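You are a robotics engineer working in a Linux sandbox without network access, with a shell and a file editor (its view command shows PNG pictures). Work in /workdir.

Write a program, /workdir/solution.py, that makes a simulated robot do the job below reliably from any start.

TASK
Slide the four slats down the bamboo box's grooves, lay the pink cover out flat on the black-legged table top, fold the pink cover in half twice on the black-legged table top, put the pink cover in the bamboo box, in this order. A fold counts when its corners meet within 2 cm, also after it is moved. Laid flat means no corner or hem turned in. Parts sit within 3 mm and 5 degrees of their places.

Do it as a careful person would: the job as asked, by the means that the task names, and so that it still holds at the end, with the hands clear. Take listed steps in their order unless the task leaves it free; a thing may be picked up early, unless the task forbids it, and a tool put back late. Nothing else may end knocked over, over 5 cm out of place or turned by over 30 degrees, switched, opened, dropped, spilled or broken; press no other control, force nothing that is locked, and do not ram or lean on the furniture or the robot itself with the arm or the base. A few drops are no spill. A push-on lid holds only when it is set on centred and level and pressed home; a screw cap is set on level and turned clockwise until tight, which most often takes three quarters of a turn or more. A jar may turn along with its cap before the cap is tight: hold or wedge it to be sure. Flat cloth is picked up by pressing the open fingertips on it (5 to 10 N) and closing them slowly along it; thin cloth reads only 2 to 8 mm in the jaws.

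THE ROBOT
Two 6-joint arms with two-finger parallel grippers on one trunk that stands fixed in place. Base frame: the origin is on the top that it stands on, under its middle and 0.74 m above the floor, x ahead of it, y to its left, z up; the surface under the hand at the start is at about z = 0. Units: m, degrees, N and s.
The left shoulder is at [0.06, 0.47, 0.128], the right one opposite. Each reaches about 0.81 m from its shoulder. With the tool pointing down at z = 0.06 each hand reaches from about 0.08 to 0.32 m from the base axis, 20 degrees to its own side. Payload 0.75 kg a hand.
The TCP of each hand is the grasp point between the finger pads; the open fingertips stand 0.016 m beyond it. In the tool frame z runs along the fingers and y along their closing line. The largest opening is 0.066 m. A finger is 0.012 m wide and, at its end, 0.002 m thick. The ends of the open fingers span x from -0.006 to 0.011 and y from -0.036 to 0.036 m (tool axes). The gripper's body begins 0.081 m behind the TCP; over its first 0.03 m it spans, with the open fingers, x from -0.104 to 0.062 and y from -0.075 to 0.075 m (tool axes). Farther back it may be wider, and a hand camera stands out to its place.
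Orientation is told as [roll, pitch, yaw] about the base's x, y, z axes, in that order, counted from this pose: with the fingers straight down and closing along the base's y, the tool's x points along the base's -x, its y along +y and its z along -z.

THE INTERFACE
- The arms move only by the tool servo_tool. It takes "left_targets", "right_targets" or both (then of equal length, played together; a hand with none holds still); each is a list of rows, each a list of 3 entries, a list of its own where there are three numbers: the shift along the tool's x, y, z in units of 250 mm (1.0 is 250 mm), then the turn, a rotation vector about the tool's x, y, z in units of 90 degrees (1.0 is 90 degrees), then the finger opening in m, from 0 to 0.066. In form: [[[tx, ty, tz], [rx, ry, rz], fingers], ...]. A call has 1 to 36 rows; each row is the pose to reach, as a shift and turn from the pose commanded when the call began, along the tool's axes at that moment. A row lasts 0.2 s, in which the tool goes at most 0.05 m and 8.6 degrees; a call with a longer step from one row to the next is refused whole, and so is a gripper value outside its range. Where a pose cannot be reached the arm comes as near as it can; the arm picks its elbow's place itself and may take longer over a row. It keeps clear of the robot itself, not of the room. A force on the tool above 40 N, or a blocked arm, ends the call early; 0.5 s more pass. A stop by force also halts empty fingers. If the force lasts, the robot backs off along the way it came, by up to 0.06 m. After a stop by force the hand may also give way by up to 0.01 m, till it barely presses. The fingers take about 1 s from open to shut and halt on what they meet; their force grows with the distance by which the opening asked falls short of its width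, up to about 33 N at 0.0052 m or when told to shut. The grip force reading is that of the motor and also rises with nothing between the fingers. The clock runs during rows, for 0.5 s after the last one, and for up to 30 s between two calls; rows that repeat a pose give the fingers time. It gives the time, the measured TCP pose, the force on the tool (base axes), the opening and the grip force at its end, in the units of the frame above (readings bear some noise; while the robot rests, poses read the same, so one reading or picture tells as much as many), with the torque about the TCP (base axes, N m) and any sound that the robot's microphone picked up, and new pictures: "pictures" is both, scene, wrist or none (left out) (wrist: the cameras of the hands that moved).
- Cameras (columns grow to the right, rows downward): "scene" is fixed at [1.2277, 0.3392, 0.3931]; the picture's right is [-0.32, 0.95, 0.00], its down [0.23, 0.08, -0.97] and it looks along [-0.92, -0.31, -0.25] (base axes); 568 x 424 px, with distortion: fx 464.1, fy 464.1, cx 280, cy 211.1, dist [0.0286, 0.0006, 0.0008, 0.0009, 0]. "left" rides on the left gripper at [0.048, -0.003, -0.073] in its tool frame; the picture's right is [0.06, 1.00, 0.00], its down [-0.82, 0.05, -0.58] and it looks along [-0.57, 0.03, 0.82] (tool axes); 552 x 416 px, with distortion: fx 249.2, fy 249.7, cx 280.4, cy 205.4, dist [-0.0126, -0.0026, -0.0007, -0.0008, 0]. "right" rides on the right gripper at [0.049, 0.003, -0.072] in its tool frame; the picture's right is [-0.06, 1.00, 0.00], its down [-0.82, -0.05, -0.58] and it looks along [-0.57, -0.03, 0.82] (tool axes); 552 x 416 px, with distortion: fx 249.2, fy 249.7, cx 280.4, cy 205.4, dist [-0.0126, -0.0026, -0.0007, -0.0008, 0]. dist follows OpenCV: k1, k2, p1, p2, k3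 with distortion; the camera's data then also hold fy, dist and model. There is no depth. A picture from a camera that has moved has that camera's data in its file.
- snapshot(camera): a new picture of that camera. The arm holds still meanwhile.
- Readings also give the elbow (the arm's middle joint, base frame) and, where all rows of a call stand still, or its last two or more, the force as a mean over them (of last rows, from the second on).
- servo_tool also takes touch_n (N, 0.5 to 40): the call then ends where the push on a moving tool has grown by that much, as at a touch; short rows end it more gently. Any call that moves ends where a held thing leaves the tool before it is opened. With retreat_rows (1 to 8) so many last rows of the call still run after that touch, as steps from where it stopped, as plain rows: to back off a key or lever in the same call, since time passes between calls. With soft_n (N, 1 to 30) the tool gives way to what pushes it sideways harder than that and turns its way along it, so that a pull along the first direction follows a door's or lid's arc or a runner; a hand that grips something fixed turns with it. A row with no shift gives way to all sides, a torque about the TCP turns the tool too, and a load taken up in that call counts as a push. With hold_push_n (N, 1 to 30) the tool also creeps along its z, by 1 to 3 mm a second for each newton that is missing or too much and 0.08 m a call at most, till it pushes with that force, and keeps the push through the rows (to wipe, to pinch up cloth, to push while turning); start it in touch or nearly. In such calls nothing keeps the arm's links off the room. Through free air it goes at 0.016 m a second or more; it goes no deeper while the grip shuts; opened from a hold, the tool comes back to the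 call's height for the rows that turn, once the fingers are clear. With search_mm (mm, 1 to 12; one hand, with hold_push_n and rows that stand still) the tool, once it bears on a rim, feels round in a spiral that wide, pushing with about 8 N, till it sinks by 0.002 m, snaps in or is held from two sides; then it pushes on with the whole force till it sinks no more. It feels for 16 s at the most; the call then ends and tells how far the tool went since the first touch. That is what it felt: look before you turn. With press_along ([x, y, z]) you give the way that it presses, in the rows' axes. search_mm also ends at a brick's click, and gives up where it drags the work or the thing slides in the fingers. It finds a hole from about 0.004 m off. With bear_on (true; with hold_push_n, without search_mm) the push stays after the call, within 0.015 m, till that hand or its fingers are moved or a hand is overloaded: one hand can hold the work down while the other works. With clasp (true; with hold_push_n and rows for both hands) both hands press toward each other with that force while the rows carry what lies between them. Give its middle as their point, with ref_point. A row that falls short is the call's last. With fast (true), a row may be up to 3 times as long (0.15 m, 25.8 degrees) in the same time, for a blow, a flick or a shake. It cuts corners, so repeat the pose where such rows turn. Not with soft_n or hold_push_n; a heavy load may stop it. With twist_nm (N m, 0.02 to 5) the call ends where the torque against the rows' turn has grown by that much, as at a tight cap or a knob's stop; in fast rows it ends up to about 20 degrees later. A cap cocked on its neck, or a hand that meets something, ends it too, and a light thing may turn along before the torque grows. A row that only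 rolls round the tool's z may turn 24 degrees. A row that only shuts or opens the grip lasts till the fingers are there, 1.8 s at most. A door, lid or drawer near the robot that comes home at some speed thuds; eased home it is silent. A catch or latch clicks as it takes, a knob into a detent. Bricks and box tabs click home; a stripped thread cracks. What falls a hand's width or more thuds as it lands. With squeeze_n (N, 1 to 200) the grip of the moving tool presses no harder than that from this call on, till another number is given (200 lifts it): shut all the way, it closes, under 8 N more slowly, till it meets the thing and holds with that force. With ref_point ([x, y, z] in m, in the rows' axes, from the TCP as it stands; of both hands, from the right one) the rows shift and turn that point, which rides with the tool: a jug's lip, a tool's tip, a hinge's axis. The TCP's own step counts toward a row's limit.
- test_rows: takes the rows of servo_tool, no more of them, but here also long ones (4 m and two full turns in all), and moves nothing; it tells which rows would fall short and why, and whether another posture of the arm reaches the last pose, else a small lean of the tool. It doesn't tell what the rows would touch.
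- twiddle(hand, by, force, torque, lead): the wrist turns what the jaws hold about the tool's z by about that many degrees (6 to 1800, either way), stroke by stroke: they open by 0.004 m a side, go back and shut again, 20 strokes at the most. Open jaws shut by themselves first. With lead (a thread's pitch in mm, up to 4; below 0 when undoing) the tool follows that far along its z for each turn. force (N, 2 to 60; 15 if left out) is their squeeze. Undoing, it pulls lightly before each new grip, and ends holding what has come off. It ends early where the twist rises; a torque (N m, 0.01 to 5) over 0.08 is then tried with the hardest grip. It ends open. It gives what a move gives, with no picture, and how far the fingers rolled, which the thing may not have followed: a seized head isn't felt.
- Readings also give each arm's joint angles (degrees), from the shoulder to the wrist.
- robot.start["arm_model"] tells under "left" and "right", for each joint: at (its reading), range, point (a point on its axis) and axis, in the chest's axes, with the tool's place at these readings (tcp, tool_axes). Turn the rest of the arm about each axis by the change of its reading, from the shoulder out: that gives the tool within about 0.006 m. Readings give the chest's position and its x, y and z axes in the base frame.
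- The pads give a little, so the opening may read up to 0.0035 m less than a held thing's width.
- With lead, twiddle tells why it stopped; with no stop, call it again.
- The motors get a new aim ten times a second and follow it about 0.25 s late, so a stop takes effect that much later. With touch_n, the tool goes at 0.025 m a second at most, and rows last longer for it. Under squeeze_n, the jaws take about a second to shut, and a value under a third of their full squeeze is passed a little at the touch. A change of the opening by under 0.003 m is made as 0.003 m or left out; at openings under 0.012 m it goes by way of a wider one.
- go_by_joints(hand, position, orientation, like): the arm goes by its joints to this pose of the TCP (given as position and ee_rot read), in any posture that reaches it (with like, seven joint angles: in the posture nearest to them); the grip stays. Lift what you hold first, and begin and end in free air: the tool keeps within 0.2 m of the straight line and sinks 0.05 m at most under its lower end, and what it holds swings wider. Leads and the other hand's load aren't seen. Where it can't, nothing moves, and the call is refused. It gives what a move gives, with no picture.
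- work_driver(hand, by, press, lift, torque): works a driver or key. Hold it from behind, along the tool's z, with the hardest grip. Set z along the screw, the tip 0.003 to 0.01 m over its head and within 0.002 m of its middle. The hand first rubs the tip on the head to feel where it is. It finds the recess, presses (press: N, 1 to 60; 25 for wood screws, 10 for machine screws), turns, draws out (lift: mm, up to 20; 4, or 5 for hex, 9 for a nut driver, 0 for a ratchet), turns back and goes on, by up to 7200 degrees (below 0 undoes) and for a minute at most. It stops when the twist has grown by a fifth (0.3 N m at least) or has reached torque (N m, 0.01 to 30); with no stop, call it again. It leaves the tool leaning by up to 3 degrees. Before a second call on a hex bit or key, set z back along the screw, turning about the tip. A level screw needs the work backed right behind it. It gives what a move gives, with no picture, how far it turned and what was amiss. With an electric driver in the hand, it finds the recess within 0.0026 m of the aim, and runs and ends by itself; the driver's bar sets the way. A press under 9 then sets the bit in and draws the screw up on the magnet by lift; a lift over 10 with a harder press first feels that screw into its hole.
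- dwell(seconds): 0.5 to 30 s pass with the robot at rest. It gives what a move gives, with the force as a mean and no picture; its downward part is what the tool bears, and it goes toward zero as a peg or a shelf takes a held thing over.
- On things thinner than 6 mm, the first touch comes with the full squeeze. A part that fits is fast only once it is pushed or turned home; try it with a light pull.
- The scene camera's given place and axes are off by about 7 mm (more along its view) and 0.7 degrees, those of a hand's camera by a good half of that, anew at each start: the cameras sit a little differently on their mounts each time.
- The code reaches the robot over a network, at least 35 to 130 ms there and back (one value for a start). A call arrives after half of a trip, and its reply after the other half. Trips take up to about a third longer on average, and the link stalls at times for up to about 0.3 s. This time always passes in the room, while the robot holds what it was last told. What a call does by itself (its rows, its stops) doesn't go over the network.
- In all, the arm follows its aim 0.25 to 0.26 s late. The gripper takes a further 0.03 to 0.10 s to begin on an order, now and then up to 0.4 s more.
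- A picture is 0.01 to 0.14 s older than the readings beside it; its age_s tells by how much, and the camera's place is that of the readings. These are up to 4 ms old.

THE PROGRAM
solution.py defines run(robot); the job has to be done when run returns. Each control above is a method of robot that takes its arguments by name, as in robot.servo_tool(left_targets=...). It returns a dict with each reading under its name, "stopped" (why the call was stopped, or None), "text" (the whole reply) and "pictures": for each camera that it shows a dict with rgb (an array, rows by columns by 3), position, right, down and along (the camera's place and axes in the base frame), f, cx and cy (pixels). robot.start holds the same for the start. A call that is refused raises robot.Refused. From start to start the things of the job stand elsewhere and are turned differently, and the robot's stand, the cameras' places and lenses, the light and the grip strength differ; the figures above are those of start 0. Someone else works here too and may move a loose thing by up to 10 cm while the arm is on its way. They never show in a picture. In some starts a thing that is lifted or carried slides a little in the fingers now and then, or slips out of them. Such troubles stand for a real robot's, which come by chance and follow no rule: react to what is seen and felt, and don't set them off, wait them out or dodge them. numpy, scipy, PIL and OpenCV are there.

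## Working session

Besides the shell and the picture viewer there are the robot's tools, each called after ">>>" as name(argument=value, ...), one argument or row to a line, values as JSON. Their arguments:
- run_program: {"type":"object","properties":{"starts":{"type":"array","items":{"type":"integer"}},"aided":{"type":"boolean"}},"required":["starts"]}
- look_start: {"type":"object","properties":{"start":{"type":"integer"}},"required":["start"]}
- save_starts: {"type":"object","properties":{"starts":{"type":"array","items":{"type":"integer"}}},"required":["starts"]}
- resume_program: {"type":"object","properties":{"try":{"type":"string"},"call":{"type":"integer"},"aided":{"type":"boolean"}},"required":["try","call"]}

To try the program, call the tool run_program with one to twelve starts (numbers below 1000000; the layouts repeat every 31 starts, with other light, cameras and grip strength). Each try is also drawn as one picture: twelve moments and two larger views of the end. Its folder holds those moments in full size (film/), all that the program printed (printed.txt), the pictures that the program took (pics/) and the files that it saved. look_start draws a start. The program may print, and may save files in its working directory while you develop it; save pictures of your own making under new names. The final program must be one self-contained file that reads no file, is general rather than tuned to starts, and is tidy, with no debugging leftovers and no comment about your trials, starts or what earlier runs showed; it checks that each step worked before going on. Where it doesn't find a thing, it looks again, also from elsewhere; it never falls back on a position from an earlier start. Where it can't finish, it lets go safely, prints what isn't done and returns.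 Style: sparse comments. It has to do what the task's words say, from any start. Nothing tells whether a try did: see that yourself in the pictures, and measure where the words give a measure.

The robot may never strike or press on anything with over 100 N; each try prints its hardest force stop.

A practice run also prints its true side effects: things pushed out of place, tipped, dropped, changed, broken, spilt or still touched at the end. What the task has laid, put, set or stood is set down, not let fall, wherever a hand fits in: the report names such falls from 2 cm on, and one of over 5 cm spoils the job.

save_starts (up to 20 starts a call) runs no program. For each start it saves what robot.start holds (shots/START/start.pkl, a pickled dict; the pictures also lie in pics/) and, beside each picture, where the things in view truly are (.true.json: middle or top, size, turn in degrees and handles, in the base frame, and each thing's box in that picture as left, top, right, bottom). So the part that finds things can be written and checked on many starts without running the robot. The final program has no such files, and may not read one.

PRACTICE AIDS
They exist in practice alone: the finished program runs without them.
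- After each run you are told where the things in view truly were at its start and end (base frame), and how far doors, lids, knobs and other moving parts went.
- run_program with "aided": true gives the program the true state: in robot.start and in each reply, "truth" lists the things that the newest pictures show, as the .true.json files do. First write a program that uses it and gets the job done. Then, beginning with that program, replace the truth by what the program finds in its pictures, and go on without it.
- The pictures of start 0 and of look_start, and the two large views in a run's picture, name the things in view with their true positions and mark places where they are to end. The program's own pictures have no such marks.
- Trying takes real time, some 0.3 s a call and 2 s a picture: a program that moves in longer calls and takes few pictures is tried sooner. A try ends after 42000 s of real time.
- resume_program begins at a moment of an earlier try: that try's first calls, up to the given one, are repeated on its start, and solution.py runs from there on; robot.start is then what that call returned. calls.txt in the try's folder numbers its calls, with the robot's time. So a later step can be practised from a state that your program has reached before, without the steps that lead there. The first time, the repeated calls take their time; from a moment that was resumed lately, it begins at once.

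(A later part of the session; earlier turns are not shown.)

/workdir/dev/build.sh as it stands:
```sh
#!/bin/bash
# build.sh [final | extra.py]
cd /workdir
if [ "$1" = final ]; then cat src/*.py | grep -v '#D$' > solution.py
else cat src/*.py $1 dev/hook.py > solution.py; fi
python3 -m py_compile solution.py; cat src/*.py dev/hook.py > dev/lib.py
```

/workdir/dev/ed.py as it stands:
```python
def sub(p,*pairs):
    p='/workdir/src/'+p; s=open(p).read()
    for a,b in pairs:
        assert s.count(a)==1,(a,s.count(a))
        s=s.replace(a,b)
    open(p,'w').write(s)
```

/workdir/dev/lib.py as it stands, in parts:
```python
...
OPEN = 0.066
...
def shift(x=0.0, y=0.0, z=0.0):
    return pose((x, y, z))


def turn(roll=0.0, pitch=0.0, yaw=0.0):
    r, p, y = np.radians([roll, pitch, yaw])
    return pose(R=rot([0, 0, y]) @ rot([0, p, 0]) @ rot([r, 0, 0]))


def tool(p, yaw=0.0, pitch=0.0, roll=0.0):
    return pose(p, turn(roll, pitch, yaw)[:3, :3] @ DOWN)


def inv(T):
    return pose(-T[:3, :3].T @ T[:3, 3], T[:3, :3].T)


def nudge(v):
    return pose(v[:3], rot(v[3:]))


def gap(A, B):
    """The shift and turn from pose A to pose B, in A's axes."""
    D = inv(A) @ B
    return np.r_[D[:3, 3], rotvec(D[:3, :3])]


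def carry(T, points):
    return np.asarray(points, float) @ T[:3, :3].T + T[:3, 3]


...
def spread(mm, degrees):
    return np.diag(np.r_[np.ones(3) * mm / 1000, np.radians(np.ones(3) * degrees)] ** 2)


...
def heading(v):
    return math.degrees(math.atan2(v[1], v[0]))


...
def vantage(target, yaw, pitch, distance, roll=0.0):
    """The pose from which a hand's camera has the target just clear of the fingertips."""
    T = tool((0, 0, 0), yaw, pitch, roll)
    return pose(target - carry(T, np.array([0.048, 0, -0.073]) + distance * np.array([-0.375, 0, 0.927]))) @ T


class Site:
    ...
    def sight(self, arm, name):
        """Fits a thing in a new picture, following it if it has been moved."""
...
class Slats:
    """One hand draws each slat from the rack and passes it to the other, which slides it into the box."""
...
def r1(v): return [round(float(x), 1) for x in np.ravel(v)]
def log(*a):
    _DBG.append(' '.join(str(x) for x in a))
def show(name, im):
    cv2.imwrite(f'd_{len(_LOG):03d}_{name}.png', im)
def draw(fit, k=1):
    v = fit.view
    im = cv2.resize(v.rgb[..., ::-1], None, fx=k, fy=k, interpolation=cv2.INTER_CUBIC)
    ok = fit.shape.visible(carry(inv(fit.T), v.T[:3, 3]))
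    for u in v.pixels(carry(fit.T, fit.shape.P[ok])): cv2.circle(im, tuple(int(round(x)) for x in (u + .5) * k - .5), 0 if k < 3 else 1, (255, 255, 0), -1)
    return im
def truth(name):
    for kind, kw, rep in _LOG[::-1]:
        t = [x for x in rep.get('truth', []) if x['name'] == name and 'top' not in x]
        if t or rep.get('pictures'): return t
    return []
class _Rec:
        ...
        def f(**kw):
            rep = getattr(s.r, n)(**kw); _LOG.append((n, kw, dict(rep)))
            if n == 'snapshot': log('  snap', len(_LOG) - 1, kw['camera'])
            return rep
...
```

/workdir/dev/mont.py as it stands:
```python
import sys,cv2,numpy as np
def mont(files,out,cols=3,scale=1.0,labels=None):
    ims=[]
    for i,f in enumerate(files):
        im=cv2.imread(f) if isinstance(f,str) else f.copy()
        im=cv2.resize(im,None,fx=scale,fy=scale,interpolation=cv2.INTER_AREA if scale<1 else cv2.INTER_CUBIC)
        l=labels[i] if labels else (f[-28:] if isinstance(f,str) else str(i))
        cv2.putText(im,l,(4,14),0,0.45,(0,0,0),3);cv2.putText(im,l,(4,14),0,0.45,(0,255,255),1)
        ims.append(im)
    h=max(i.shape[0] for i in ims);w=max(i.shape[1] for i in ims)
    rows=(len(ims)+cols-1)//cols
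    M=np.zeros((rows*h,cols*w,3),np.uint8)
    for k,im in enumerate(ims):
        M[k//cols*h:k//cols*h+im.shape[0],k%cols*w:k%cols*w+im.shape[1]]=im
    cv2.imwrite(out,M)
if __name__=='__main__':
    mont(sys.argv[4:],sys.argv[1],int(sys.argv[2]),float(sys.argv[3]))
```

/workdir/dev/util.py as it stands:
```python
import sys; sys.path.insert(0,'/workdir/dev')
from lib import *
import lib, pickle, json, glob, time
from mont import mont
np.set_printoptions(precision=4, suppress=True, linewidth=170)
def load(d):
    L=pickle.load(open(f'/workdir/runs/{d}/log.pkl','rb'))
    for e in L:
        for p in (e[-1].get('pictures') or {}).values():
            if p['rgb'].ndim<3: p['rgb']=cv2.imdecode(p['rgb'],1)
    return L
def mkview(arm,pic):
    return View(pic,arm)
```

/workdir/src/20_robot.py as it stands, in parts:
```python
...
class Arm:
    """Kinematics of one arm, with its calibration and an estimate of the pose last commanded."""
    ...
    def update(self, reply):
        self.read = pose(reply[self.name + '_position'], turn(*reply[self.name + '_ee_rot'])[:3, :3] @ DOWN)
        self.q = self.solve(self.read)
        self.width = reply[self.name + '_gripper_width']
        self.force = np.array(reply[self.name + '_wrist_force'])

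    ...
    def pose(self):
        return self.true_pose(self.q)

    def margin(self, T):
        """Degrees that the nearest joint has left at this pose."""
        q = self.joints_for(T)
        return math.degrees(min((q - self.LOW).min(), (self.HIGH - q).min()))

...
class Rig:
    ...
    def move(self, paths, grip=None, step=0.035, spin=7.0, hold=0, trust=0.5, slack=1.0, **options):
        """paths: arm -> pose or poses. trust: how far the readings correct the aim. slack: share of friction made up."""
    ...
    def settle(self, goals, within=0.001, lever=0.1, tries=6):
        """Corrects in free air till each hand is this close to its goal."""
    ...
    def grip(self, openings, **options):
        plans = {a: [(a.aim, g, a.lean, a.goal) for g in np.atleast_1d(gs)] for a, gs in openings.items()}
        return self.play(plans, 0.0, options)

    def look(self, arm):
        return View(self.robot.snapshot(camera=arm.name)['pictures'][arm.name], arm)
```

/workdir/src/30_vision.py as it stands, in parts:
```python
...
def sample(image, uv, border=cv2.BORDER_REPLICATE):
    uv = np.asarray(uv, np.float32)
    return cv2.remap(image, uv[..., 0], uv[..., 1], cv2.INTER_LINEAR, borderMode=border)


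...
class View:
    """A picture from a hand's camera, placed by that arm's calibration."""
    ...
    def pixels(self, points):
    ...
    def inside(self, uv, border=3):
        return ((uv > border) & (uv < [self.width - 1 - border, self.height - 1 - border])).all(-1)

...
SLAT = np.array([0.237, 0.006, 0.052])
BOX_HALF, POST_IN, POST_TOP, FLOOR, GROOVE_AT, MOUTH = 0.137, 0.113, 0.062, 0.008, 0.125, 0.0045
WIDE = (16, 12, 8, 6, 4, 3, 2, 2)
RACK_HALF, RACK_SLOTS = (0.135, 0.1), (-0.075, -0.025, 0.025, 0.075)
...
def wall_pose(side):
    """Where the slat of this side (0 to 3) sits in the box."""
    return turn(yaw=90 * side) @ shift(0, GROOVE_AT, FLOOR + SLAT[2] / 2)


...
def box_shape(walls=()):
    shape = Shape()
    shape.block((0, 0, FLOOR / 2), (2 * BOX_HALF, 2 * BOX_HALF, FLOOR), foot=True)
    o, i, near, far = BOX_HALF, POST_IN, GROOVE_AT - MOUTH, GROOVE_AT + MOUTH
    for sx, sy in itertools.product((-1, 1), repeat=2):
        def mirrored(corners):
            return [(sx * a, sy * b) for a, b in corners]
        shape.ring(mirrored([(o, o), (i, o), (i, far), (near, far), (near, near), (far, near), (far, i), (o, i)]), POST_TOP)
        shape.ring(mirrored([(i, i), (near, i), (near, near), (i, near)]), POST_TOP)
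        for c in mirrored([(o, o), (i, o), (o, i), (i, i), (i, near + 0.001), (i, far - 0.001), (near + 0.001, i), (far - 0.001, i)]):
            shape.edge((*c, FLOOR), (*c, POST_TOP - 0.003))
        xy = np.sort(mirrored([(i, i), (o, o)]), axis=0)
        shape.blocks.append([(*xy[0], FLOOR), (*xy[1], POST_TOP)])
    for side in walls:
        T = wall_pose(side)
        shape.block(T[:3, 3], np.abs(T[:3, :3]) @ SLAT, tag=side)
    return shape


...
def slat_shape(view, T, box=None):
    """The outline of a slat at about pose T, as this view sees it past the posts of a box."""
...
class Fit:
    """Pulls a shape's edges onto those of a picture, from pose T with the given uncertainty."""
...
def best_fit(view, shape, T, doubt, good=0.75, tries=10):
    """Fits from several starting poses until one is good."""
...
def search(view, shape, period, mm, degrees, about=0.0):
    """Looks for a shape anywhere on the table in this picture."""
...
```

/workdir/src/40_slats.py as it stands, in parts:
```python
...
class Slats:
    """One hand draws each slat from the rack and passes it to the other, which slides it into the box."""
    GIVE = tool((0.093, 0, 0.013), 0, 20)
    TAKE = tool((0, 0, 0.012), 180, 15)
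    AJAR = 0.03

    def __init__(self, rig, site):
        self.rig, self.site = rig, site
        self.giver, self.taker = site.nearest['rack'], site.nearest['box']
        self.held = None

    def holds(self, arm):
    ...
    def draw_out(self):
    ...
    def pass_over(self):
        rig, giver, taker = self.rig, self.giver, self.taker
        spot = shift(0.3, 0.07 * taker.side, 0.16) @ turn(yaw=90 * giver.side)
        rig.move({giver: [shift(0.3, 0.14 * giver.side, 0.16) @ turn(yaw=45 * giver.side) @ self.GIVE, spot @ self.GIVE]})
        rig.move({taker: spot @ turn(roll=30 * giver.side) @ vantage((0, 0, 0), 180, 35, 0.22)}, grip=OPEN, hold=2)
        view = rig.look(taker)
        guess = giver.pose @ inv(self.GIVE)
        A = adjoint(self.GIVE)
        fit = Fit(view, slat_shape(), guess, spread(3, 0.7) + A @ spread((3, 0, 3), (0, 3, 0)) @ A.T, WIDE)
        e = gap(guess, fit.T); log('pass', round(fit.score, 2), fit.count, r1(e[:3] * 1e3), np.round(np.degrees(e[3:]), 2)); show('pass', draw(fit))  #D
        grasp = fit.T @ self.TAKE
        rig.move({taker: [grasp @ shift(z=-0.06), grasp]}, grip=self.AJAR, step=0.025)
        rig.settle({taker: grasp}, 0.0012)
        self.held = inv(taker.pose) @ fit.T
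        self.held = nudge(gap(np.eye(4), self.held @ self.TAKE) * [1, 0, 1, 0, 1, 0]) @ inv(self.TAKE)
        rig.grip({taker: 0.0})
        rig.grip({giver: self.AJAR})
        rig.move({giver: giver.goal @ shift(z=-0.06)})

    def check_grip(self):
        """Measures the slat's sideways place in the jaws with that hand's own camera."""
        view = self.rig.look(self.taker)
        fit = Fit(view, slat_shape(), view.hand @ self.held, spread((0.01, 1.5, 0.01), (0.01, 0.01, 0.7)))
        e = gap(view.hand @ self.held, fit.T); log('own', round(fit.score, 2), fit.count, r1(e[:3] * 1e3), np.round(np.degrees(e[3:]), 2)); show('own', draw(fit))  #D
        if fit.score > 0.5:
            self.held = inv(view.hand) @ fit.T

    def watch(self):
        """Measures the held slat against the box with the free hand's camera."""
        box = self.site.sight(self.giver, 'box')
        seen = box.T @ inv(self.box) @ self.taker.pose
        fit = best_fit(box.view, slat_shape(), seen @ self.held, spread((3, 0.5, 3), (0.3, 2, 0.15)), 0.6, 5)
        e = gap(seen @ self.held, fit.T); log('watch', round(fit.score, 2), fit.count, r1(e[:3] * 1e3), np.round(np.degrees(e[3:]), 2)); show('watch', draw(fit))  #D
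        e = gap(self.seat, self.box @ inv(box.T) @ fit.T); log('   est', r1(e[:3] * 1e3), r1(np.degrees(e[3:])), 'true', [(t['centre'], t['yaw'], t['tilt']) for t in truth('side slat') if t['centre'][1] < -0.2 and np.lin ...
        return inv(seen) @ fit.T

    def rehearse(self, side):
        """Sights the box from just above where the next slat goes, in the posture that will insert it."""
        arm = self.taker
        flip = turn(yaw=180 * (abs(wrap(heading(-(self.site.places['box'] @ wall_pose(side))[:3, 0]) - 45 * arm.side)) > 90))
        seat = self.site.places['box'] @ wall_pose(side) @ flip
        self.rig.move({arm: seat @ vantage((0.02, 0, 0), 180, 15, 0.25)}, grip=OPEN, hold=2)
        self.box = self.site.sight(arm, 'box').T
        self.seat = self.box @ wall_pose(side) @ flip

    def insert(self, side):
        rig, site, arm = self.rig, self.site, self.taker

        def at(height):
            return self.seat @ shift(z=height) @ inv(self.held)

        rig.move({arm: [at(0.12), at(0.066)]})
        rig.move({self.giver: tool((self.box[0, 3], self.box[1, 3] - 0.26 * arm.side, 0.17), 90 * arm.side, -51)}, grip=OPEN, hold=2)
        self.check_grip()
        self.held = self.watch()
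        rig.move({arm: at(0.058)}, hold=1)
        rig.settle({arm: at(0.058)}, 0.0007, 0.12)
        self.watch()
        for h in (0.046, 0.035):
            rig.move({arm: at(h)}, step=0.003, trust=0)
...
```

```bash
cd /workdir/dev; cat > t13.py <<'EOF'
from util import *
for s in (1,2,9):
    L=load(f'010_start{s}'); arms=[Arm(n,L[0][2]) for n in ('left','right')]; cal,places=pickle.load(open(f'cal_010_{s}.pkl','rb'))
    for a,c in zip(arms,cal): a.offsets,a.base,a.mount=c
    l,r=arms
    # gauge: from rack+box truth
    th={t['name']:t for t in L[0][2]['truth'] if 'centre' in t}
    A=np.array([places['box'][:2,3],places['rack'][:2,3]]); B=np.array([[.305,-.4],th['slat insert']['centre'][:2]])
    G=shift(*B.mean(0))@turn(yaw=heading(B[1]-B[0])-heading(A[1]-A[0]))@shift(*-A.mean(0)); print('len',np.linalg.norm(A[1]-A[0])-np.linalg.norm(B[1]-B[0]),heading((G@places['box'])[:3,0]))
    lines=open(f'/workdir/runs/010_start{s}/dbg.txt').read().split('\n')
    for k,t in enumerate(lines):
        if t.startswith('pass'):
            i=int(lines[k-1].split()[1]); [a.update(L[i-1][2]) for a in arms]; l0=l.pose
            v=View(L[i][2]['pictures']['right'],r); g=l.pose@inv(Slats.GIVE); f=best_fit(v,slat_shape(v,g),g,spread(3,2))
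            tt=max([t for t in L[i][2]['truth'] if t['name']=='side slat'],key=lambda t:t['centre'][2])
            j=i+1
            while L[j][1]['right_targets'][-1][2]>0: j+=1
            o=[]
            for m in (j-1,j,j+1):
                [a.update(L[m][2]) for a in arms]
                if m==j-1: r0=r.pose
                o+=[r1((l.pose-l0)[:3,3]*1e3),r1((r.pose-r0)[:3,3]*1e3)]
            print(s,r1(((G@f.T)[:3,3]-tt['centre'])*1e3),*o[:1],'|',*o[2:4],'|',*o[4:])
EOF
python3 t13.py
```

```text
len 0.001241086027310323 -0.1374619308085626
1 [-0.3, -0.4, 1.3] [0.2, -0.7, -0.1] | [0.1, -0.9, -0.1] [0.3, 0.1, 0.1] | [0.1, -1.2, -0.1] [0.2, 0.0, 0.1]
1 [-1.2, -0.7, 1.1] [0.1, -0.4, 0.1] | [-0.7, -1.1, 0.1] [-0.2, 1.0, -1.4] | [-0.6, -1.3, 0.3] [-0.2, 1.1, -1.7]
1 [-1.2, -1.2, -0.1] [-0.0, -1.1, 0.4] | [-0.6, -1.6, 0.6] [0.4, -0.1, 0.4] | [-0.4, -1.8, 0.7] [0.4, -0.0, 0.7]
1 [-1.1, -1.1, 0.2] [0.0, -1.0, 0.0] | [-0.8, -1.4, 0.3] [0.7, -0.1, 0.0] | [-0.6, -1.5, 0.4] [0.7, -0.1, 0.0]
len 0.001110931211630417 -0.1394217077515851
2 [-0.2, -1.7, 0.4] [0.1, -0.5, 0.2] | [0.2, -0.7, 0.0] [-0.3, -0.6, -1.5] | [0.3, -0.9, 0.0] [-0.1, -0.4, -2.1]
2 [-1.0, -1.6, 0.4] [0.3, -0.9, 0.2] | [0.5, -0.9, 0.2] [-0.2, -0.1, 0.1] | [0.6, -1.1, 0.3] [-0.2, -0.1, 0.4]
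2 [-0.5, -0.9, 0.4] [0.2, -0.9, 0.6] | [-0.3, -1.4, 0.2] [0.4, 0.2, 0.9] | [-0.2, -1.5, 0.3] [0.4, 0.3, 1.2]
2 [-0.6, -1.2, -0.0] [0.1, -0.5, 0.3] | [-0.4, -1.0, 0.2] [0.5, -0.4, -0.3] | [-0.3, -1.1, 0.2] [0.7, -0.3, -0.8]
len 0.00045779100660170435 0.02474736003025532
9 [-0.3, -0.0, 0.9] [-0.0, -0.4, -0.5] | [-0.2, -0.7, -0.2] [0.5, 0.0, 0.2] | [-0.6, -1.1, -0.0] [0.6, 0.1, 0.4]
9 [0.8, 1.2, 1.2] [0.2, -0.5, 0.2] | [-0.2, -0.9, -0.0] [-0.4, 0.7, -1.7] | [0.6, -0.6, 0.0] [-0.5, 0.7, -2.1]
9 [0.9, 1.8, 2.1] [0.4, -1.3, 0.3] | [0.1, -1.6, 0.4] [0.9, -0.0, 0.3] | [0.6, -1.2, 0.4] [0.8, 0.2, 0.7]
9 [0.6, 1.1, 1.6] [0.0, -1.0, 0.2] | [0.1, -1.2, 0.2] [-0.1, -0.4, 0.2] | [0.2, -1.2, 0.1] [-0.0, -0.3, 0.5]
```

```bash
cd /workdir && python3 - <<'EOF'
import sys; sys.path.insert(0,'dev')
from ed import sub
sub('40_slats.py',
("TAKE = tool((0, 0, 0.012), 180, 15)","TAKE = tool((-0.016, 0, 0.012), 180, 4)"),
("vantage((0, 0, 0), 180, 35, 0.22)","vantage((0.02, 0, 0), 180, 35, 0.23)"),
("fit = Fit(view, slat_shape(), guess, spread(3, 0.7) + A @ spread((3, 0, 3), (0, 3, 0)) @ A.T, WIDE)","fit = best_fit(view, slat_shape(view, guess), guess, spread(3, 1) + A @ spread((3, 0, 3), (0, 4, 0)) @ A.T, 0.85)\n        given = inv(giver.pose) @ fit.T"),
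('''        self.held = inv(taker.pose) @ fit.T
        self.held = nudge(gap(np.eye(4), self.held @ self.TAKE) * [1, 0, 1, 0, 1, 0]) @ inv(self.TAKE)
        rig.grip({taker: 0.0})
''','''        rig.grip({taker: 0.0})
        self.held = nudge(gap(taker.pose, giver.pose @ given @ self.TAKE) * [1, 0, 1, 0, 1, 0]) @ inv(self.TAKE)
'''))
s=open('src/40_slats.py').read()
i=s.index('    def check_grip')
s=s[:i]+'''    def check_grip(self):
        """Measures the slat's sideways place in the jaws with that hand's own camera."""
        view = self.rig.look(self.taker)
        T = view.hand @ self.held
        fit = Fit(view, slat_shape(view, T), T, spread((0.01, 1.5, 0.01), (0.01, 0.01, 0.7)))
        e = gap(view.hand @ self.held, fit.T); log('own', round(fit.score, 2), fit.count, r1(e[:3] * 1e3), np.round(np.degrees(e[3:]), 2)); show('own', draw(fit))  #D
        if fit.score > 0.5:
            self.held = inv(view.hand) @ fit.T

    def watch(self):
        """Measures the held slat against the box with the free hand's camera."""
        self.rig.look(self.taker)  #D
        box = self.site.sight(self.giver, 'box')
        seen = box.T @ inv(self.box) @ self.taker.pose
        pad = pose((inv(self.held) @ shift(z=0.008))[:3, 3])
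        shape = slat_shape(box.view, seen @ self.held, box.T)
        fits = [Fit(box.view, shape, seen @ self.held @ pad @ turn(pitch=a) @ inv(pad), spread((1.5, 1.2, 1.2), (0.5, 0.6, 0.3)), (3, 2, 2))
                for a in sorted(range(-8, 9), key=abs)]
        fit = max(fits, key=lambda f: f.score)
        e = gap(seen @ self.held, fit.T); log('watch', round(fit.score, 2), fit.count, r1(e[:3] * 1e3), np.round(np.degrees(e[3:]), 2)); show('watch', draw(fit))  #D
        E = self.box @ inv(box.T) @ fit.T; e = gap(self.seat, E); log('   est', r1(e[:3] * 1e3), r1(np.degrees(e[3:])), 'true', [(t['centre'], t['yaw'], t['tilt']) for t in truth('side slat') if t['centre'][1] < -0.2 and np.linalg.norm(np.subtract(t['centre'][:2], self.seat[:2, 3])) < 0.05], [t['centre'][:2] for t in truth('bamboo box')])  #D
        return self.held @ pad @ turn(pitch=math.degrees(gap(seen @ self.held, fit.T)[4])) @ inv(pad)

    def rehearse(self, side):
        """Sights the box from just above where the next slat goes, in the posture that will insert it."""
        arm, seat = self.taker, self.site.places['box'] @ wall_pose(side)
        flip = turn(yaw=180 * (seat[:3, 0] @ (seat[:3, 3] - arm.shoulder) > 0))
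        self.rig.move({arm: seat @ flip @ vantage((0.02, 0, 0), 180, 10, 0.26)}, grip=OPEN, hold=2)
        self.box = self.site.sight(arm, 'box').T
        self.seat = self.box @ wall_pose(side) @ flip

    def post_watcher(self):
        middle, wall = self.box[:3, 3], self.seat[:3, 3]
        for share in (0.45, 0.3, 0.15, 0):
            eye = middle + [share * (middle - wall)[0], 0.34 * self.giver.side, 0]
            yaw = heading(0.3 * middle + 0.7 * wall - eye)
            T = shift(eye[0], eye[1]) @ turn(yaw=yaw) @ tool((0.085, 0, 0.17), 0, -52)
            if self.giver.margin(T) > 12:
                break
        self.rig.move({self.giver: T}, grip=OPEN, hold=3)

    def ends(self):
        """Heights of the held slat's lower corners above the ledge in the grooves' mouths."""
        corners = carry(inv(self.box) @ self.taker.pose @ self.held, np.array([(1, 0, -1), (-1, 0, -1)]) * SLAT / 2)
        return corners[:, 2] - LEDGE

    def jiggle(self, goal, toward, count=24):
        """Lowers the slat to goal while it shakes sideways and leans toward one end."""
        start, path = gap(self.seat, self.taker.pose @ self.held) * [0, 0, 1, 0, 1, 0], []
        for k in range(1, count + 1):
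            swing, fade = math.sin(2 * math.pi * k / 8), min(1, (count - k) / 3)
            shake = fade * np.array([0.0015 * toward, 0.002 * swing, 0, 0, 0, -0.01 * toward * swing])
            path.append(self.seat @ nudge(start + (goal - start) * k / count + shake) @ inv(self.held))
        self.rig.move({self.taker: path}, trust=0)

    def insert(self, side):
        rig, site, arm = self.rig, self.site, self.taker
        ledge = LEDGE - FLOOR

        def at(height, along=0.0, tilt=0.0):
            return self.seat @ nudge([along, 0, height, 0, tilt, 0]) @ inv(self.held)

        rig.move({arm: [at(0.12), at(0.068)]})
        self.post_watcher()
        self.check_grip()
        self.watch()
        above = at(ledge + 0.008, -0.0005, 0.025)
        rig.move({arm: above}, hold=1)
        rig.settle({arm: above}, 0.0007, 0.12)
        rig.move({arm: at(ledge + 0.003, -0.0005, 0.025)}, step=0.003, trust=0)
        self.jiggle(np.array([0, 0, ledge - 0.002, 0, 0.025, 0]), -0.5, 16)
        for _ in range(4):
            self.held = self.watch()
            ends = self.ends()
            log('   ends', r1(ends * 1e3))  #D
            if ends.max() < -0.003:
                break
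            self.jiggle(np.array([0, 0, ledge - 0.006, 0, 0, 0]), np.clip((ends[1] - ends[0]) / 0.003, -1, 1))
        rig.move({arm: [at(ledge - 0.008), at(-0.004)]}, step=0.005, trust=0)
        self.watch()
        rig.grip({arm: self.AJAR})
        rig.move({arm: at(0.12)})
        site.walls.append(side)

    def run(self):
        box = self.site.places['box']
        for side in sorted(range(4), key=lambda k: self.giver.side * (box @ wall_pose(k))[1, 3]):
            self.draw_out()
            self.rehearse(side)
            self.pass_over()
            self.insert(side)


'''
open('src/40_slats.py','w').write(s)
sub('30_vision.py',("WIDE = (16","LEDGE = POST_TOP - 0.003\nWIDE = (16"),("(*c, POST_TOP - 0.003))","(*c, LEDGE))"))
EOF
dev/build.sh
```

```text
(no output)
```

>>> run_program(
  starts=[1,2,15,9],
  aided=true,
)

```text
start 1: the program ran to its end; ended at 326 s after 208 calls; force stops 0; side effects: none; picture: runs/011_start1/film.png
truly, at the start (base frame, m): side slat middle [0.386, 0.354, 0.034], turned -4.0 degrees; side slat middle [0.383, 0.304, 0.034], turned -4.0 degrees; side slat middle [0.379, 0.254, 0.034], turned -4.0 degrees; side slat middle [0.376, 0.204, 0.034], turned -4.0 degrees; pink cover middle [0.355, -0.059, 0.021], its own corners [[0.281, 0.054, 0.04], [0.318, -0.106, 0.003], [0.369, -0.193, 0.003], [0.449, 0.079, 0.01]], 32% lying open; black-legged table top top [0.29, -0.05, 0.0], turned -90.0 degrees; bamboo box top [0.305, -0.4, 0.009], turned 0.0 degrees; bamboo box middle [0.305, -0.4, 0.031], turned -90.0 degrees; yellow t-shirt middle [0.594, -0.5, 0.035], its own corners (two of the hem, then the upper outer ends) [[0.513, -0.495, 0.002], [0.589, -0.477, 0.001], [0.61, -0.598, 0.001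], [0.533, -0.427, 0.003]], the middle of its top edge [0.686, -0.552, 0.002], 17% lying open; slat insert middle [0.381, 0.279, 0.012], turned -94.0 degrees
truly, at the end (base frame, m): side slat middle [0.305, -0.275, 0.035], turned -180.0 degrees; side slat middle [0.18, -0.4, 0.035], turned -90.0 degrees; side slat middle [0.431, -0.4, 0.035], turned -90.0 degrees; side slat middle [0.306, -0.525, 0.035], turned -180.0 degrees; pink cover middle [0.355, -0.059, 0.021], its own corners [[0.281, 0.054, 0.04], [0.318, -0.106, 0.003], [0.369, -0.193, 0.003], [0.449, 0.079, 0.01]], 32% lying open; black-legged table top top [0.29, -0.05, 0.0], turned -90.0 degrees; bamboo box top [0.305, -0.4, 0.009], turned 0.0 degrees; bamboo box middle [0.305, -0.4, 0.031], turned -90.0 degrees; yellow t-shirt middle [0.594, -0.5, 0.035], its own corners (two of the hem, then the upper outer ends) [[0.513, -0.495, 0.002], [0.589, -0.477, 0.001], [0.61, -0.598, 0.001], [0.533, -0.427, 0.003]], the middle of its top edge [0.686, -0.552, 0.002], 17% lying open

start 2: the program ran to its end; ended at 364 s after 225 calls; force stops 0; side effects: none; picture: runs/011_start2/film.png
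truly, at the start (base frame, m): side slat middle [0.296, 0.347, 0.034], turned 19.0 degrees; side slat middle [0.313, 0.3, 0.034], turned 19.0 degrees; side slat middle [0.329, 0.252, 0.034], turned 19.0 degrees; side slat middle [0.345, 0.205, 0.034], turned 19.0 degrees; pink cover middle [0.355, -0.059, 0.021], its own corners [[0.281, 0.054, 0.04], [0.318, -0.106, 0.003], [0.369, -0.193, 0.003], [0.449, 0.079, 0.01]], 32% lying open; black-legged table top top [0.29, -0.05, 0.0], turned -90.0 degrees; bamboo box top [0.305, -0.4, 0.009], turned 0.0 degrees; slat insert middle [0.321, 0.276, 0.012], turned -71.0 degrees; bamboo box middle [0.305, -0.4, 0.031], turned -90.0 degrees; yellow t-shirt middle [0.594, -0.5, 0.035], its own corners (two of the hem, then the upper outer ends) [[0.513, -0.495, 0.002], [0.589, -0.477, 0.001], [0.61, -0.598, 0.001], [0.533, -0.427, 0.003]], the middle of its top edge [0.686, -0.552, 0.002], 17% lying open
truly, at the end (base frame, m): side slat middle [0.308, -0.277, 0.035], turned -180.0 degrees; side slat middle [0.184, -0.4, 0.062], turned -90.0 degrees; side slat middle [0.433, -0.402, 0.069], turned -90.0 degrees; side slat middle [0.308, -0.526, 0.035], turned -180.0 degrees; pink cover middle [0.355, -0.059, 0.021], its own corners [[0.281, 0.054, 0.04], [0.318, -0.106, 0.003], [0.369, -0.193, 0.003], [0.449, 0.079, 0.01]], 32% lying open; black-legged table top top [0.29, -0.05, 0.0], turned -90.0 degrees; bamboo box top [0.307, -0.401, 0.009], turned 0.0 degrees; bamboo box middle [0.307, -0.401, 0.031], turned -90.0 degrees; yellow t-shirt middle [0.594, -0.5, 0.035], its own corners (two of the hem, then the upper outer ends) [[0.513, -0.495, 0.002], [0.589, -0.477, 0.001], [0.61, -0.598, 0.001], [0.533, -0.427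, 0.003]], the middle of its top edge [0.686, -0.552, 0.002], 17% lying open

start 15: the program ran to its end; ended at 375 s after 226 calls; force stops 0; side effects: none; picture: runs/011_start15/film.png
truly, at the start (base frame, m): side slat middle [0.342, 0.339, 0.034], turned -29.0 degrees; side slat middle [0.318, 0.295, 0.034], turned -29.0 degrees; side slat middle [0.294, 0.251, 0.034], turned -29.0 degrees; side slat middle [0.27, 0.207, 0.034], turned -29.0 degrees; pink cover middle [0.355, -0.059, 0.021], its own corners [[0.281, 0.054, 0.04], [0.318, -0.106, 0.003], [0.369, -0.193, 0.003], [0.449, 0.079, 0.01]], 32% lying open; black-legged table top top [0.29, -0.05, 0.0], turned -90.0 degrees; bamboo box top [0.305, -0.4, 0.009], turned 0.0 degrees; bamboo box middle [0.305, -0.4, 0.031], turned -90.0 degrees; yellow t-shirt middle [0.594, -0.5, 0.035], its own corners (two of the hem, then the upper outer ends) [[0.513, -0.495, 0.002], [0.589, -0.477, 0.001], [0.61, -0.598, 0.001], [0.533, -0.427, 0.003]], the middle of its top edge [0.686, -0.552, 0.002], 17% lying open; slat insert middle [0.306, 0.273, 0.012], turned -119.0 degrees
truly, at the end (base frame, m): side slat middle [0.307, -0.276, 0.035], turned 180.0 degrees; side slat middle [0.181, -0.401, 0.035], turned -91.0 degrees; side slat middle [0.431, -0.403, 0.069], turned -91.0 degrees; side slat middle [0.305, -0.526, 0.035], turned 179.0 degrees; pink cover middle [0.355, -0.059, 0.021], its own corners [[0.281, 0.054, 0.04], [0.318, -0.106, 0.003], [0.369, -0.193, 0.003], [0.449, 0.079, 0.01]], 32% lying open; black-legged table top top [0.29, -0.05, 0.0], turned -90.0 degrees; bamboo box top [0.306, -0.401, 0.009], turned -1.0 degrees; bamboo box middle [0.306, -0.401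, 0.031], turned -91.0 degrees; yellow t-shirt middle [0.594, -0.5, 0.035], its own corners (two of the hem, then the upper outer ends) [[0.513, -0.495, 0.002], [0.589, -0.477, 0.001], [0.61, -0.598, 0.001], [0.533, -0.427, 0.003]], the middle of its top edge [0.686, -0.552, 0.002], 17% lying open

start 9: the program ran to its end; ended at 348 s after 222 calls; force stops 0; side effects: none; picture: runs/011_start9/film.png
truly, at the start (base frame, m): side slat middle [0.268, 0.339, 0.034], turned 24.0 degrees; side slat middle [0.289, 0.293, 0.034], turned 24.0 degrees; side slat middle [0.309, 0.248, 0.034], turned 24.0 degrees; side slat middle [0.33, 0.202, 0.034], turned 24.0 degrees; pink cover middle [0.355, -0.059, 0.021], its own corners [[0.281, 0.054, 0.04], [0.318, -0.106, 0.003], [0.369, -0.193, 0.003], [0.449, 0.079, 0.01]], 32% lying open; bamboo box top [0.305, -0.4, 0.009], turned 0.0 degrees; bamboo box middle [0.305, -0.4, 0.031], turned -90.0 degrees; slat insert middle [0.299, 0.271, 0.012], turned -66.0 degrees; yellow t-shirt middle [0.594, -0.5, 0.035], its own corners (two of the hem, then the upper outer ends) [[0.513, -0.495, 0.002], [0.589, -0.477, 0.001], [0.61, -0.598, 0.001], [0.533, -0.427, 0.003]], the middle of its top edge [0.686, -0.552, 0.002], 17% lying open
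truly, at the end (base frame, m): side slat middle [0.306, -0.276, 0.035], turned -180.0 degrees; side slat middle [0.432, -0.4, 0.035], turned -90.0 degrees; side slat middle [0.182, -0.402, 0.035], turned -90.0 degrees; side slat middle [0.308, -0.526, 0.035], turned -180.0 degrees; pink cover middle [0.355, -0.059, 0.021], its own corners [[0.281, 0.054, 0.04], [0.318, -0.106, 0.003], [0.369, -0.193, 0.003], [0.449, 0.079, 0.01]], 32% lying open; black-legged table top top [0.29, -0.05, 0.0], turned -90.0 degrees; bamboo box top [0.307, -0.401, 0.009], turned 0.0 degrees; bamboo box middle [0.307, -0.401, 0.031], turned -90.0 degrees; yellow t-shirt middle [0.594, -0.5, 0.035], its own corners (two of the hem, then the upper outer ends) [[0.513, -0.495, 0.002], [0.589, -0.477, 0.001], [0.61, -0.598, 0.001], [0.533, -0.427, 0.003]], the middle of its top edge [0.686, -0.552, 0.002], 17% lying open
```

```bash
cd /workdir/runs; for s in 1 2 15 9; do echo == $s; grep -E '^   (est|ends)|STOP|^own' 011_start$s/dbg.txt | python3 -c "
import sys,re
out=''
for l in sys.stdin:
    if l.startswith('own'): print(out); out=''
    elif 'STOP' in l: out+=' STOP'
    elif 'est' in l:
        m=re.search(r'true \[\(\[.*?, .*?, (.*?)\], .*?, (\d+)\)',l); out+=' | %s/%s'%(round(float(m[1])*1e3),m[2]) if m else ' | ?'
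    else: out+=l.strip()[4:]
print(out)"; done; python3 - <<'EOF'
import glob,cv2,sys
sys.path.insert(0,'/workdir/dev')
from mont import mont
ims=[]
for s in (1,2,15,9):
    for f in sorted(glob.glob(f'011_start{s}/d_*own.png')): ims.append(cv2.imread(f)[:,225:345])
mont(ims,'/tmp/m.png',16,0.9)
EOF
```

```text
== 1

 | 98/1 | 83/1 [-6.7, -0.6] | 80/0 [-5.9, -6.1] | 35/0
 | 99/1 | 92/2 [1.9, 6.3] | 88/1 [2.9, -1.3] | 87/1 [-1.9, 0.7] | 88/1 [1.2, -0.7] | 71/2
 | 96/0 | 84/2 [-8.5, 2.6] | 81/1 [-6.4, -5.5] STOP | 45/0
 | 99/0 | 87/1 [-4.5, 2.7] | 84/1 [-4.1, -4.0] | 35/0
== 2

 | 101/1 | 86/1 [-1.6, 2.3] | 82/2 [-7.7, -1.3] | 82/1 [-4.6, -3.1] | 35/0
 | 100/0 | 83/1 [-3.6, -4.3] | 69/8
 | 97/2 | 84/2 [-5.6, 1.2] | 80/4 [-15.4, 1.9] | 80/4 [-13.9, 1.6] | 81/4 [-13.5, 1.4] | 62/14
 | 99/0 | 87/1 [-1.1, 3.3] | 85/0 [-1.3, 0.2] | 80/3 [-10.9, 0.1] | 81/0 [-6.0, -3.3] | 35/0
== 15

 | 98/0 | 85/2 [-6.8, 3.4] | 83/1 [-6.0, -1.1] | 83/1 [-6.5, -1.5] | 82/0 [-4.6, -4.4] | 35/0
 | 99/1 | 83/2 [-10.1, 3.1] | 80/4 [-17.5, 2.6] | 80/4 [-17.3, 2.5] | 81/2 [-14.5, -0.7] | 69/8
 | 97/1 | 84/2 [-7.2, 3.0] | 81/1 [-4.7, -4.9] STOP | 36/1
 | 97/0 | 83/1 [-5.4, -1.1] | 80/1 [-6.6, -4.4] | 35/0
== 9

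 | 93/1 | 87/1 [2.6, 7.5] | 75/1 [-10.5, -2.9] | 74/1 [-6.9, -7.7] | 35/0
 | 99/1 | 87/1 [-1.1, 3.1] | 87/1 [-2.6, 1.1] | 80/1 [-9.8, -5.4] STOP | 37/0
 | 101/1 | 84/2 [-8.3, 2.0] | 79/3 [-15.7, -1.3] | 79/3 [-14.7, -1.1] | 79/2 [-13.7, -3.6] | 35/0
 | 101/0 | 86/1 [0.1, 0.1] | 81/0 [-4.8, -4.9] | 35/0
```

View /tmp/m.png

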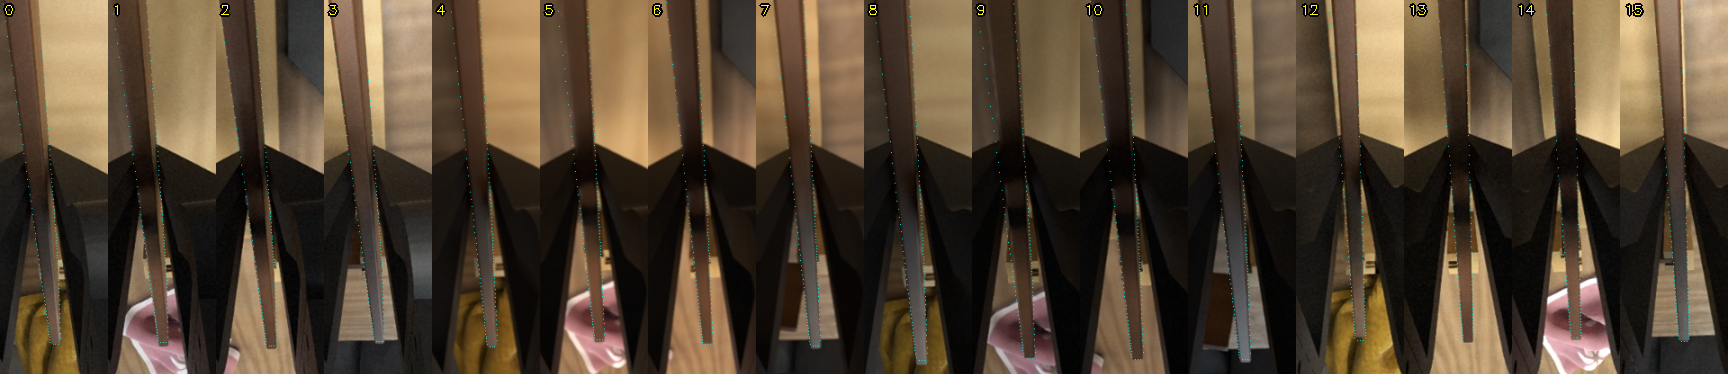

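```bash
cd /workdir/dev; grep -h -B1 STOP ../runs/011_start*/dbg.txt | cut -c1-420 | head -4; cat > t14.py <<'EOF'
from util import *
def pivot(view,held):
    pad=pose((inv(held)@shift(z=.008))[:3,3])
    ang=np.arange(-10,10.01,.1)
    xs=np.array([0.0006,-0.0006]); sc=[]
    P=np.array([[(-SLAT[0]/2+d,y,SLAT[2]/2) for y in np.linspace(-.002,.002,5)] for d in (-.005,-.003,.003,.005)])
    for a in ang:
        uv=view.pixels(carry(view.hand@held@pad@turn(pitch=a)@inv(pad),P))
        c=sample(view.image,uv).mean(1); o,i=c[:2].mean(0),c[2:].mean(0)
        sc.append(np.linalg.norm(o-i)/((o+i).mean()/2+15)*view.inside(uv,1).all())
    return ang,np.array(sc)
import matplotlib; matplotlib.use('Agg'); import matplotlib.pyplot as plt
fig,ax=plt.subplots(4,4,figsize=(16,10))
for si,s in enumerate((1,2,15,9)):
    L=load(f'011_start{s}'); r=Arm('right',L[0][2]); r.offsets,r.base,r.mount=pickle.load(open(f'cal_010_{s}.pkl','rb'))[0][1]
    lines=open(f'/workdir/runs/011_start{s}/dbg.txt').read().split('\n'); w=-1
    for k,t in enumerate(lines):
        if t.startswith('own'):
            w+=1; i=int(lines[k-1].split()[1]); r.update(L[i-1][2]); v=View(L[i][2]['pictures']['right'],r); T=v.hand@inv(Slats.TAKE)
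            held=inv(v.hand)@Fit(v,slat_shape(v,T),T,spread((0.01, 1.5, 0.01), (0.01, 0.01, 0.7))).T; o=[]
        if t.startswith('   est'):
            i=int(lines[k-4].split()[1]) if lines[k-4].startswith('  snap') else int(lines[k-5].split()[1]); v=View(L[i][2]['pictures']['right'],r); a,sc=pivot(v,held); ax[si,w].plot(a,sc)
            S=v.hand@held@turn(pitch=a[sc.argmax()]); import re; m=re.search(r'true \[\(\[.*?, .*?, (.*?)\], .*?, (\d+)\)',t)
            print(s,w,round(a[sc.argmax()],1),'tilt',round(-np.degrees(np.arcsin(S[2,0])),1),m and m[2],end='; ')
    print()
plt.tight_layout(); plt.savefig('/tmp/m.png',dpi=80)
EOF
python3 t14.py
```

```text
  move 254.9 11 out of reach ('r', [180.7, -389.5, 52.4], [0.0, 0.0, 0.0], [0.0, 0.0, 0.0], 0.005, [0.6, -0.5, 1.6])
  STOP ["right hand out of reach, approached as far as the arm can: row 9 (row 9: the arm would meet the robot's body; short by 0.005 m and 0.0 degrees)"]
--
  move 299.5 11 out of reach ('r', [176.9, -386.3, 46.8], [0.0, 0.0, 0.0], [0.0, 0.0, 0.0], 0.0049, [0.3, 0.0, 3.7])Traceback (most recent call last):
  File "/workdir/dev/t14.py", line 12, in <module>
    import matplotlib; matplotlib.use('Agg'); import matplotlib.pyplot as plt
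    ^^^^^^^^^^^^^^^^^
ModuleNotFoundError: No module named 'matplotlib'
```

```bash
cd /workdir/dev; cat > plot.py <<'EOF'
import cv2,numpy as np
def plot(curves,xl,yl,size=(400,220)):
    im=np.full((size[1],size[0],3),255,np.uint8); cols=[(0,0,0),(255,0,0),(0,160,0),(0,0,255),(200,0,200),(0,160,200),(160,160,0)]
    f=lambda x,y:np.c_[(np.asarray(x)-xl[0])/(xl[1]-xl[0])*size[0],(yl[1]-np.asarray(y))/(yl[1]-yl[0])*size[1]].astype(np.int32)
    cv2.polylines(im,[f([0,0],yl),f(xl,[0,0])],False,(200,200,200))
    for k,(x,y) in enumerate(curves): cv2.polylines(im,[f(x,y)],False,cols[k%7],1,cv2.LINE_AA)
    cv2.rectangle(im,(0,0),(size[0]-1,size[1]-1),(0,0,0)); return im
EOF
sed -i 's/^import matplotlib.*/from plot import plot/; s/^fig,ax=.*/C=[[] for _ in range(16)]/; s/ax\[si,w\].plot(a,sc)/C[si*4+w].append((a,sc))/; s/^plt.tight.*/mont([plot(c,(-10,10),(0,2)) for c in C],"\/tmp\/m.png",4,1)/' t14.py; python3 t14.py
```

```text
1 0 0.6 tilt 0.4 1; 1 0 0.9 tilt 2.8 1; 1 0 0.9 tilt 1.1 0; 1 0 3.7 tilt 3.6 0; 1 1 1.8 tilt 1.1 1; 1 1 2.0 tilt 3.3 2; 1 1 1.9 tilt 2.3 1; 1 1 0.6 tilt 2.4 1; 1 1 0.7 tilt 2.0 1; 1 1 -0.8 tilt 1.3 2; 1 2 2.3 tilt 1.9 0; 1 2 2.9 tilt 4.1 2; 1 2 5.0 tilt 3.4 1; 1 2 4.5 tilt 2.6 0; Traceback (most recent call last):
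  File "/workdir/dev/t14.py", line 22, in <module>
    i=int(lines[k-4].split()[1]) if lines[k-4].startswith('  snap') else int(lines[k-5].split()[1]); v=View(L[i][2]['pictures']['right'],r); a,sc=pivot(v,held); C[si*4+w].append((a,sc))
                                                                                                            ~~~~~~~~~~~~~~~~~~~^^^^^^^^^
KeyError: 'right'
```

View /tmp/m.png

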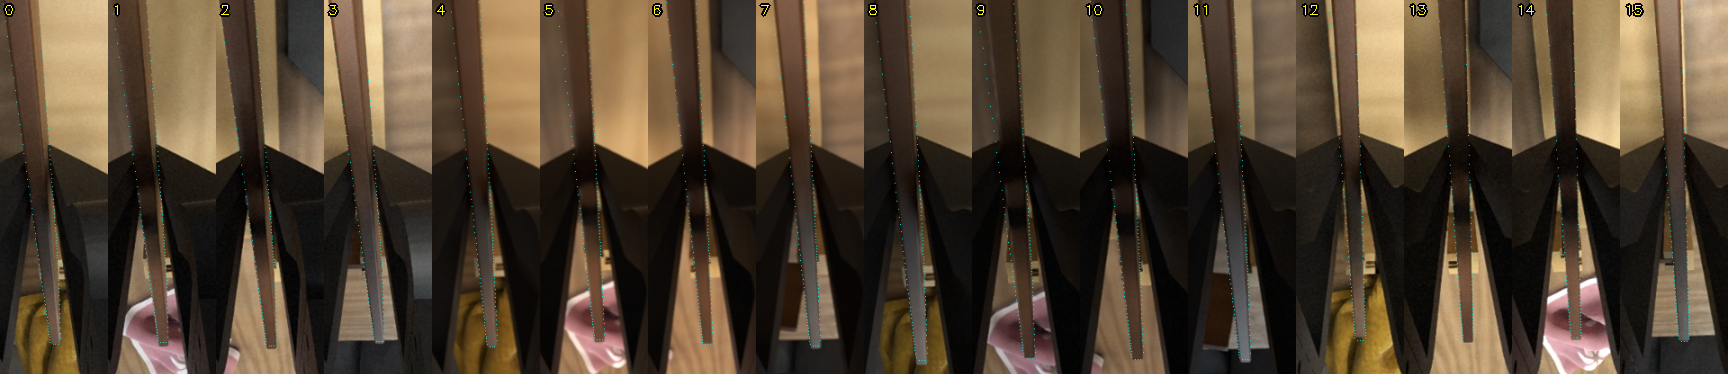

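```bash
cd /workdir/dev; cat > t14.py <<'EOF'
from util import *
from plot import plot
import re
def pivot(view,held):
    pad=pose((inv(held)@shift(z=.008))[:3,3])
    ang=np.arange(-10,10.01,.1); sc=[]
    P=np.array([[(-SLAT[0]/2+d,y,SLAT[2]/2) for y in np.linspace(-.0018,.0018,5)] for d in (-.003,-.0015,.0015,.003)])
    for a in ang:
        uv=view.pixels(carry(view.hand@held@pad@turn(pitch=a)@inv(pad),P))
        c=sample(view.image,uv).mean(1); o,i=c[:2].mean(0),c[2:].mean(0)
        sc.append(np.linalg.norm(o-i)/((o+i).mean()/2+15)*view.inside(uv,1).all())
    return ang,np.array(sc)
C=[[] for _ in range(16)]
for si,s in enumerate((1,2,15,9)):
    L=load(f'011_start{s}'); arms=[Arm(n,L[0][2]) for n in ('left','right')]; cal,places=pickle.load(open(f'cal_010_{s}.pkl','rb'))
    for a,c in zip(arms,cal): a.offsets,a.base,a.mount=c
    l,r=arms
    lines=open(f'/workdir/runs/011_start{s}/dbg.txt').read().split('\n'); w=-1
    for k,t in enumerate(lines):
        if t.startswith('  snap'):
            i=int(t.split()[1]); j=max(j for j in range(i) if L[j][0]!='snapshot'); [a.update(L[j][2]) for a in arms]
            if 'right' in t: v=View(L[i][2]['pictures']['right'],r)
        if t.startswith('pass'):
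            g=l.pose@inv(Slats.GIVE); given=inv(l.pose)@best_fit(v,slat_shape(v,g),g,spread(3,2)).T; j=i+1
            while L[j][1]['right_targets'][-1][2]>0: j+=1
            [a.update(L[j][2]) for a in arms]; held=nudge(gap(r.pose,l.pose@given@Slats.TAKE)*[1,0,1,0,1,0])@inv(Slats.TAKE)
        if t.startswith('own'):
            w+=1; T=v.hand@held; held=inv(v.hand)@Fit(v,slat_shape(v,T),T,spread((0.01, 1.5, 0.01), (0.01, 0.01, 0.7))).T; print('\n',s,w,end=': ')
        if t.startswith('   est'):
            a,sc=pivot(v,held); C[si*4+w].append((a,sc)); pad=pose((inv(held)@shift(z=.008))[:3,3])
            S=v.hand@held@pad@turn(pitch=a[sc.argmax()])@inv(pad); m=re.search(r'true \[\(\[.*?, .*?, (.*?)\], .*?, (\d+)\)',t)
            print('%.1f> %.0f/%.1f'%(a[sc.argmax()],S[2,3]*1e3,-np.degrees(np.arcsin(S[2,0]))),'(%.0f/%s)'%(float(m[1])*1e3,m[2]),end=' | ')
mont([plot(c,(-10,10),(0,2)) for c in C],"/tmp/m.png",4,1)
EOF
python3 t14.py
```

```text
 1 0: -0.6> 98/-0.7 (98/1) | -0.3> 82/1.7 (83/1) | -0.2> 79/0.1 (80/0) | 1.6> 34/1.5 (35/0) | 
 1 1: 2.5> 93/2.6 (99/1) | 2.5> 86/4.6 (92/2) | 2.2> 83/3.4 (88/1) | 1.5> 82/4.1 (87/1) | 1.0> 82/3.1 (88/1) | -0.8> 34/2.1 (71/2) | 
 1 2: 0.4> 95/0.5 (96/0) | 1.1> 82/2.7 (84/2) | 2.5> 79/1.4 (81/1) | 2.5> 43/1.1 (45/0) | 
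 1 3: 0.5> 98/0.6 (99/0) | -0.9> 86/1.6 (87/1) | 1.2> 82/2.2 (84/1) | 0.6> 34/1.8 (35/0) | 
 2 0: 0.2> 100/-0.3 (101/1) | -0.0> 86/1.3 (86/1) | 1.5> 81/2.1 (82/2) | 1.7> 82/0.9 (82/1) | 2.6> 34/1.5 (35/0) | 
 2 1: 0.4> 100/0.4 (100/0) | 0.3> 83/1.6 (83/1) | -6.8> 48/-5.0 (69/8) | 
 2 2: -0.3> 97/-0.9 (97/2) | 1.2> 83/2.8 (84/2) | 5.3> 79/5.2 (80/4) | 7.6> 79/3.7 (80/4) | 5.6> 81/-1.8 (81/4) | 5.7> 37/-4.5 (62/14) | 
 2 3: 0.5> 100/0.3 (99/0) | -0.8> 87/1.1 (87/1) | -1.1> 86/0.2 (85/0) | 1.7> 80/3.0 (80/3) | 3.4> 81/1.9 (81/0) | 3.3> 35/1.3 (35/0) | 
 15 0: 0.8> 97/0.7 (98/0) | 0.8> 83/2.8 (85/2) | 1.4> 82/1.5 (83/1) | 2.2> 81/1.5 (83/1) | 2.2> 81/0.4 (82/0) | 1.8> 34/0.4 (35/0) | 
 15 1: 3.0> 93/2.0 (99/1) | 4.8> 77/5.6 (83/2) | -1.1> 76/-3.7 (80/4) | -10.0> 79/-17.6 (80/4) | -5.9> 79/-18.3 (81/2) | 1.8> 49/-14.1 (69/8) | 
 15 2: 0.1> 96/-0.4 (97/1) | 0.9> 84/2.6 (84/2) | 1.6> 80/0.4 (81/1) | 2.8> 35/1.4 (36/1) | 
 15 3: 0.7> 96/0.5 (97/0) | 0.2> 82/2.0 (83/1) | 0.4> 79/1.3 (80/1) | 1.6> 34/1.7 (35/0) | 
 9 0: -1.1> 98/-1.8 (93/1) | -4.1> 91/-1.7 (87/1) | -2.9> 79/-1.5 (75/1) | -2.7> 79/-3.0 (74/1) | -1.3> 38/-0.7 (35/0) | 
 9 1: -0.1> 99/-0.7 (99/1) | -0.7> 86/1.1 (87/1) | 0.7> 84/2.0 (87/1) | 2.7> 77/2.8 (80/1) | 3.0> 34/1.9 (37/0) | 
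 9 2: 0.6> 100/-0.1 (101/1) | 1.5> 82/3.0 (84/2) | 4.7> 77/4.0 (79/3) | 9.0> 77/4.9 (79/3) | 9.6> 77/2.3 (79/2) | 6.0> 34/-3.9 (35/0) | 
 9 3: -0.4> 101/0.1 (101/0) | -1.1> 87/0.9 (86/1) | 0.4> 81/2.1 (81/0) | -0.3> 35/1.3 (35/0) | 
```

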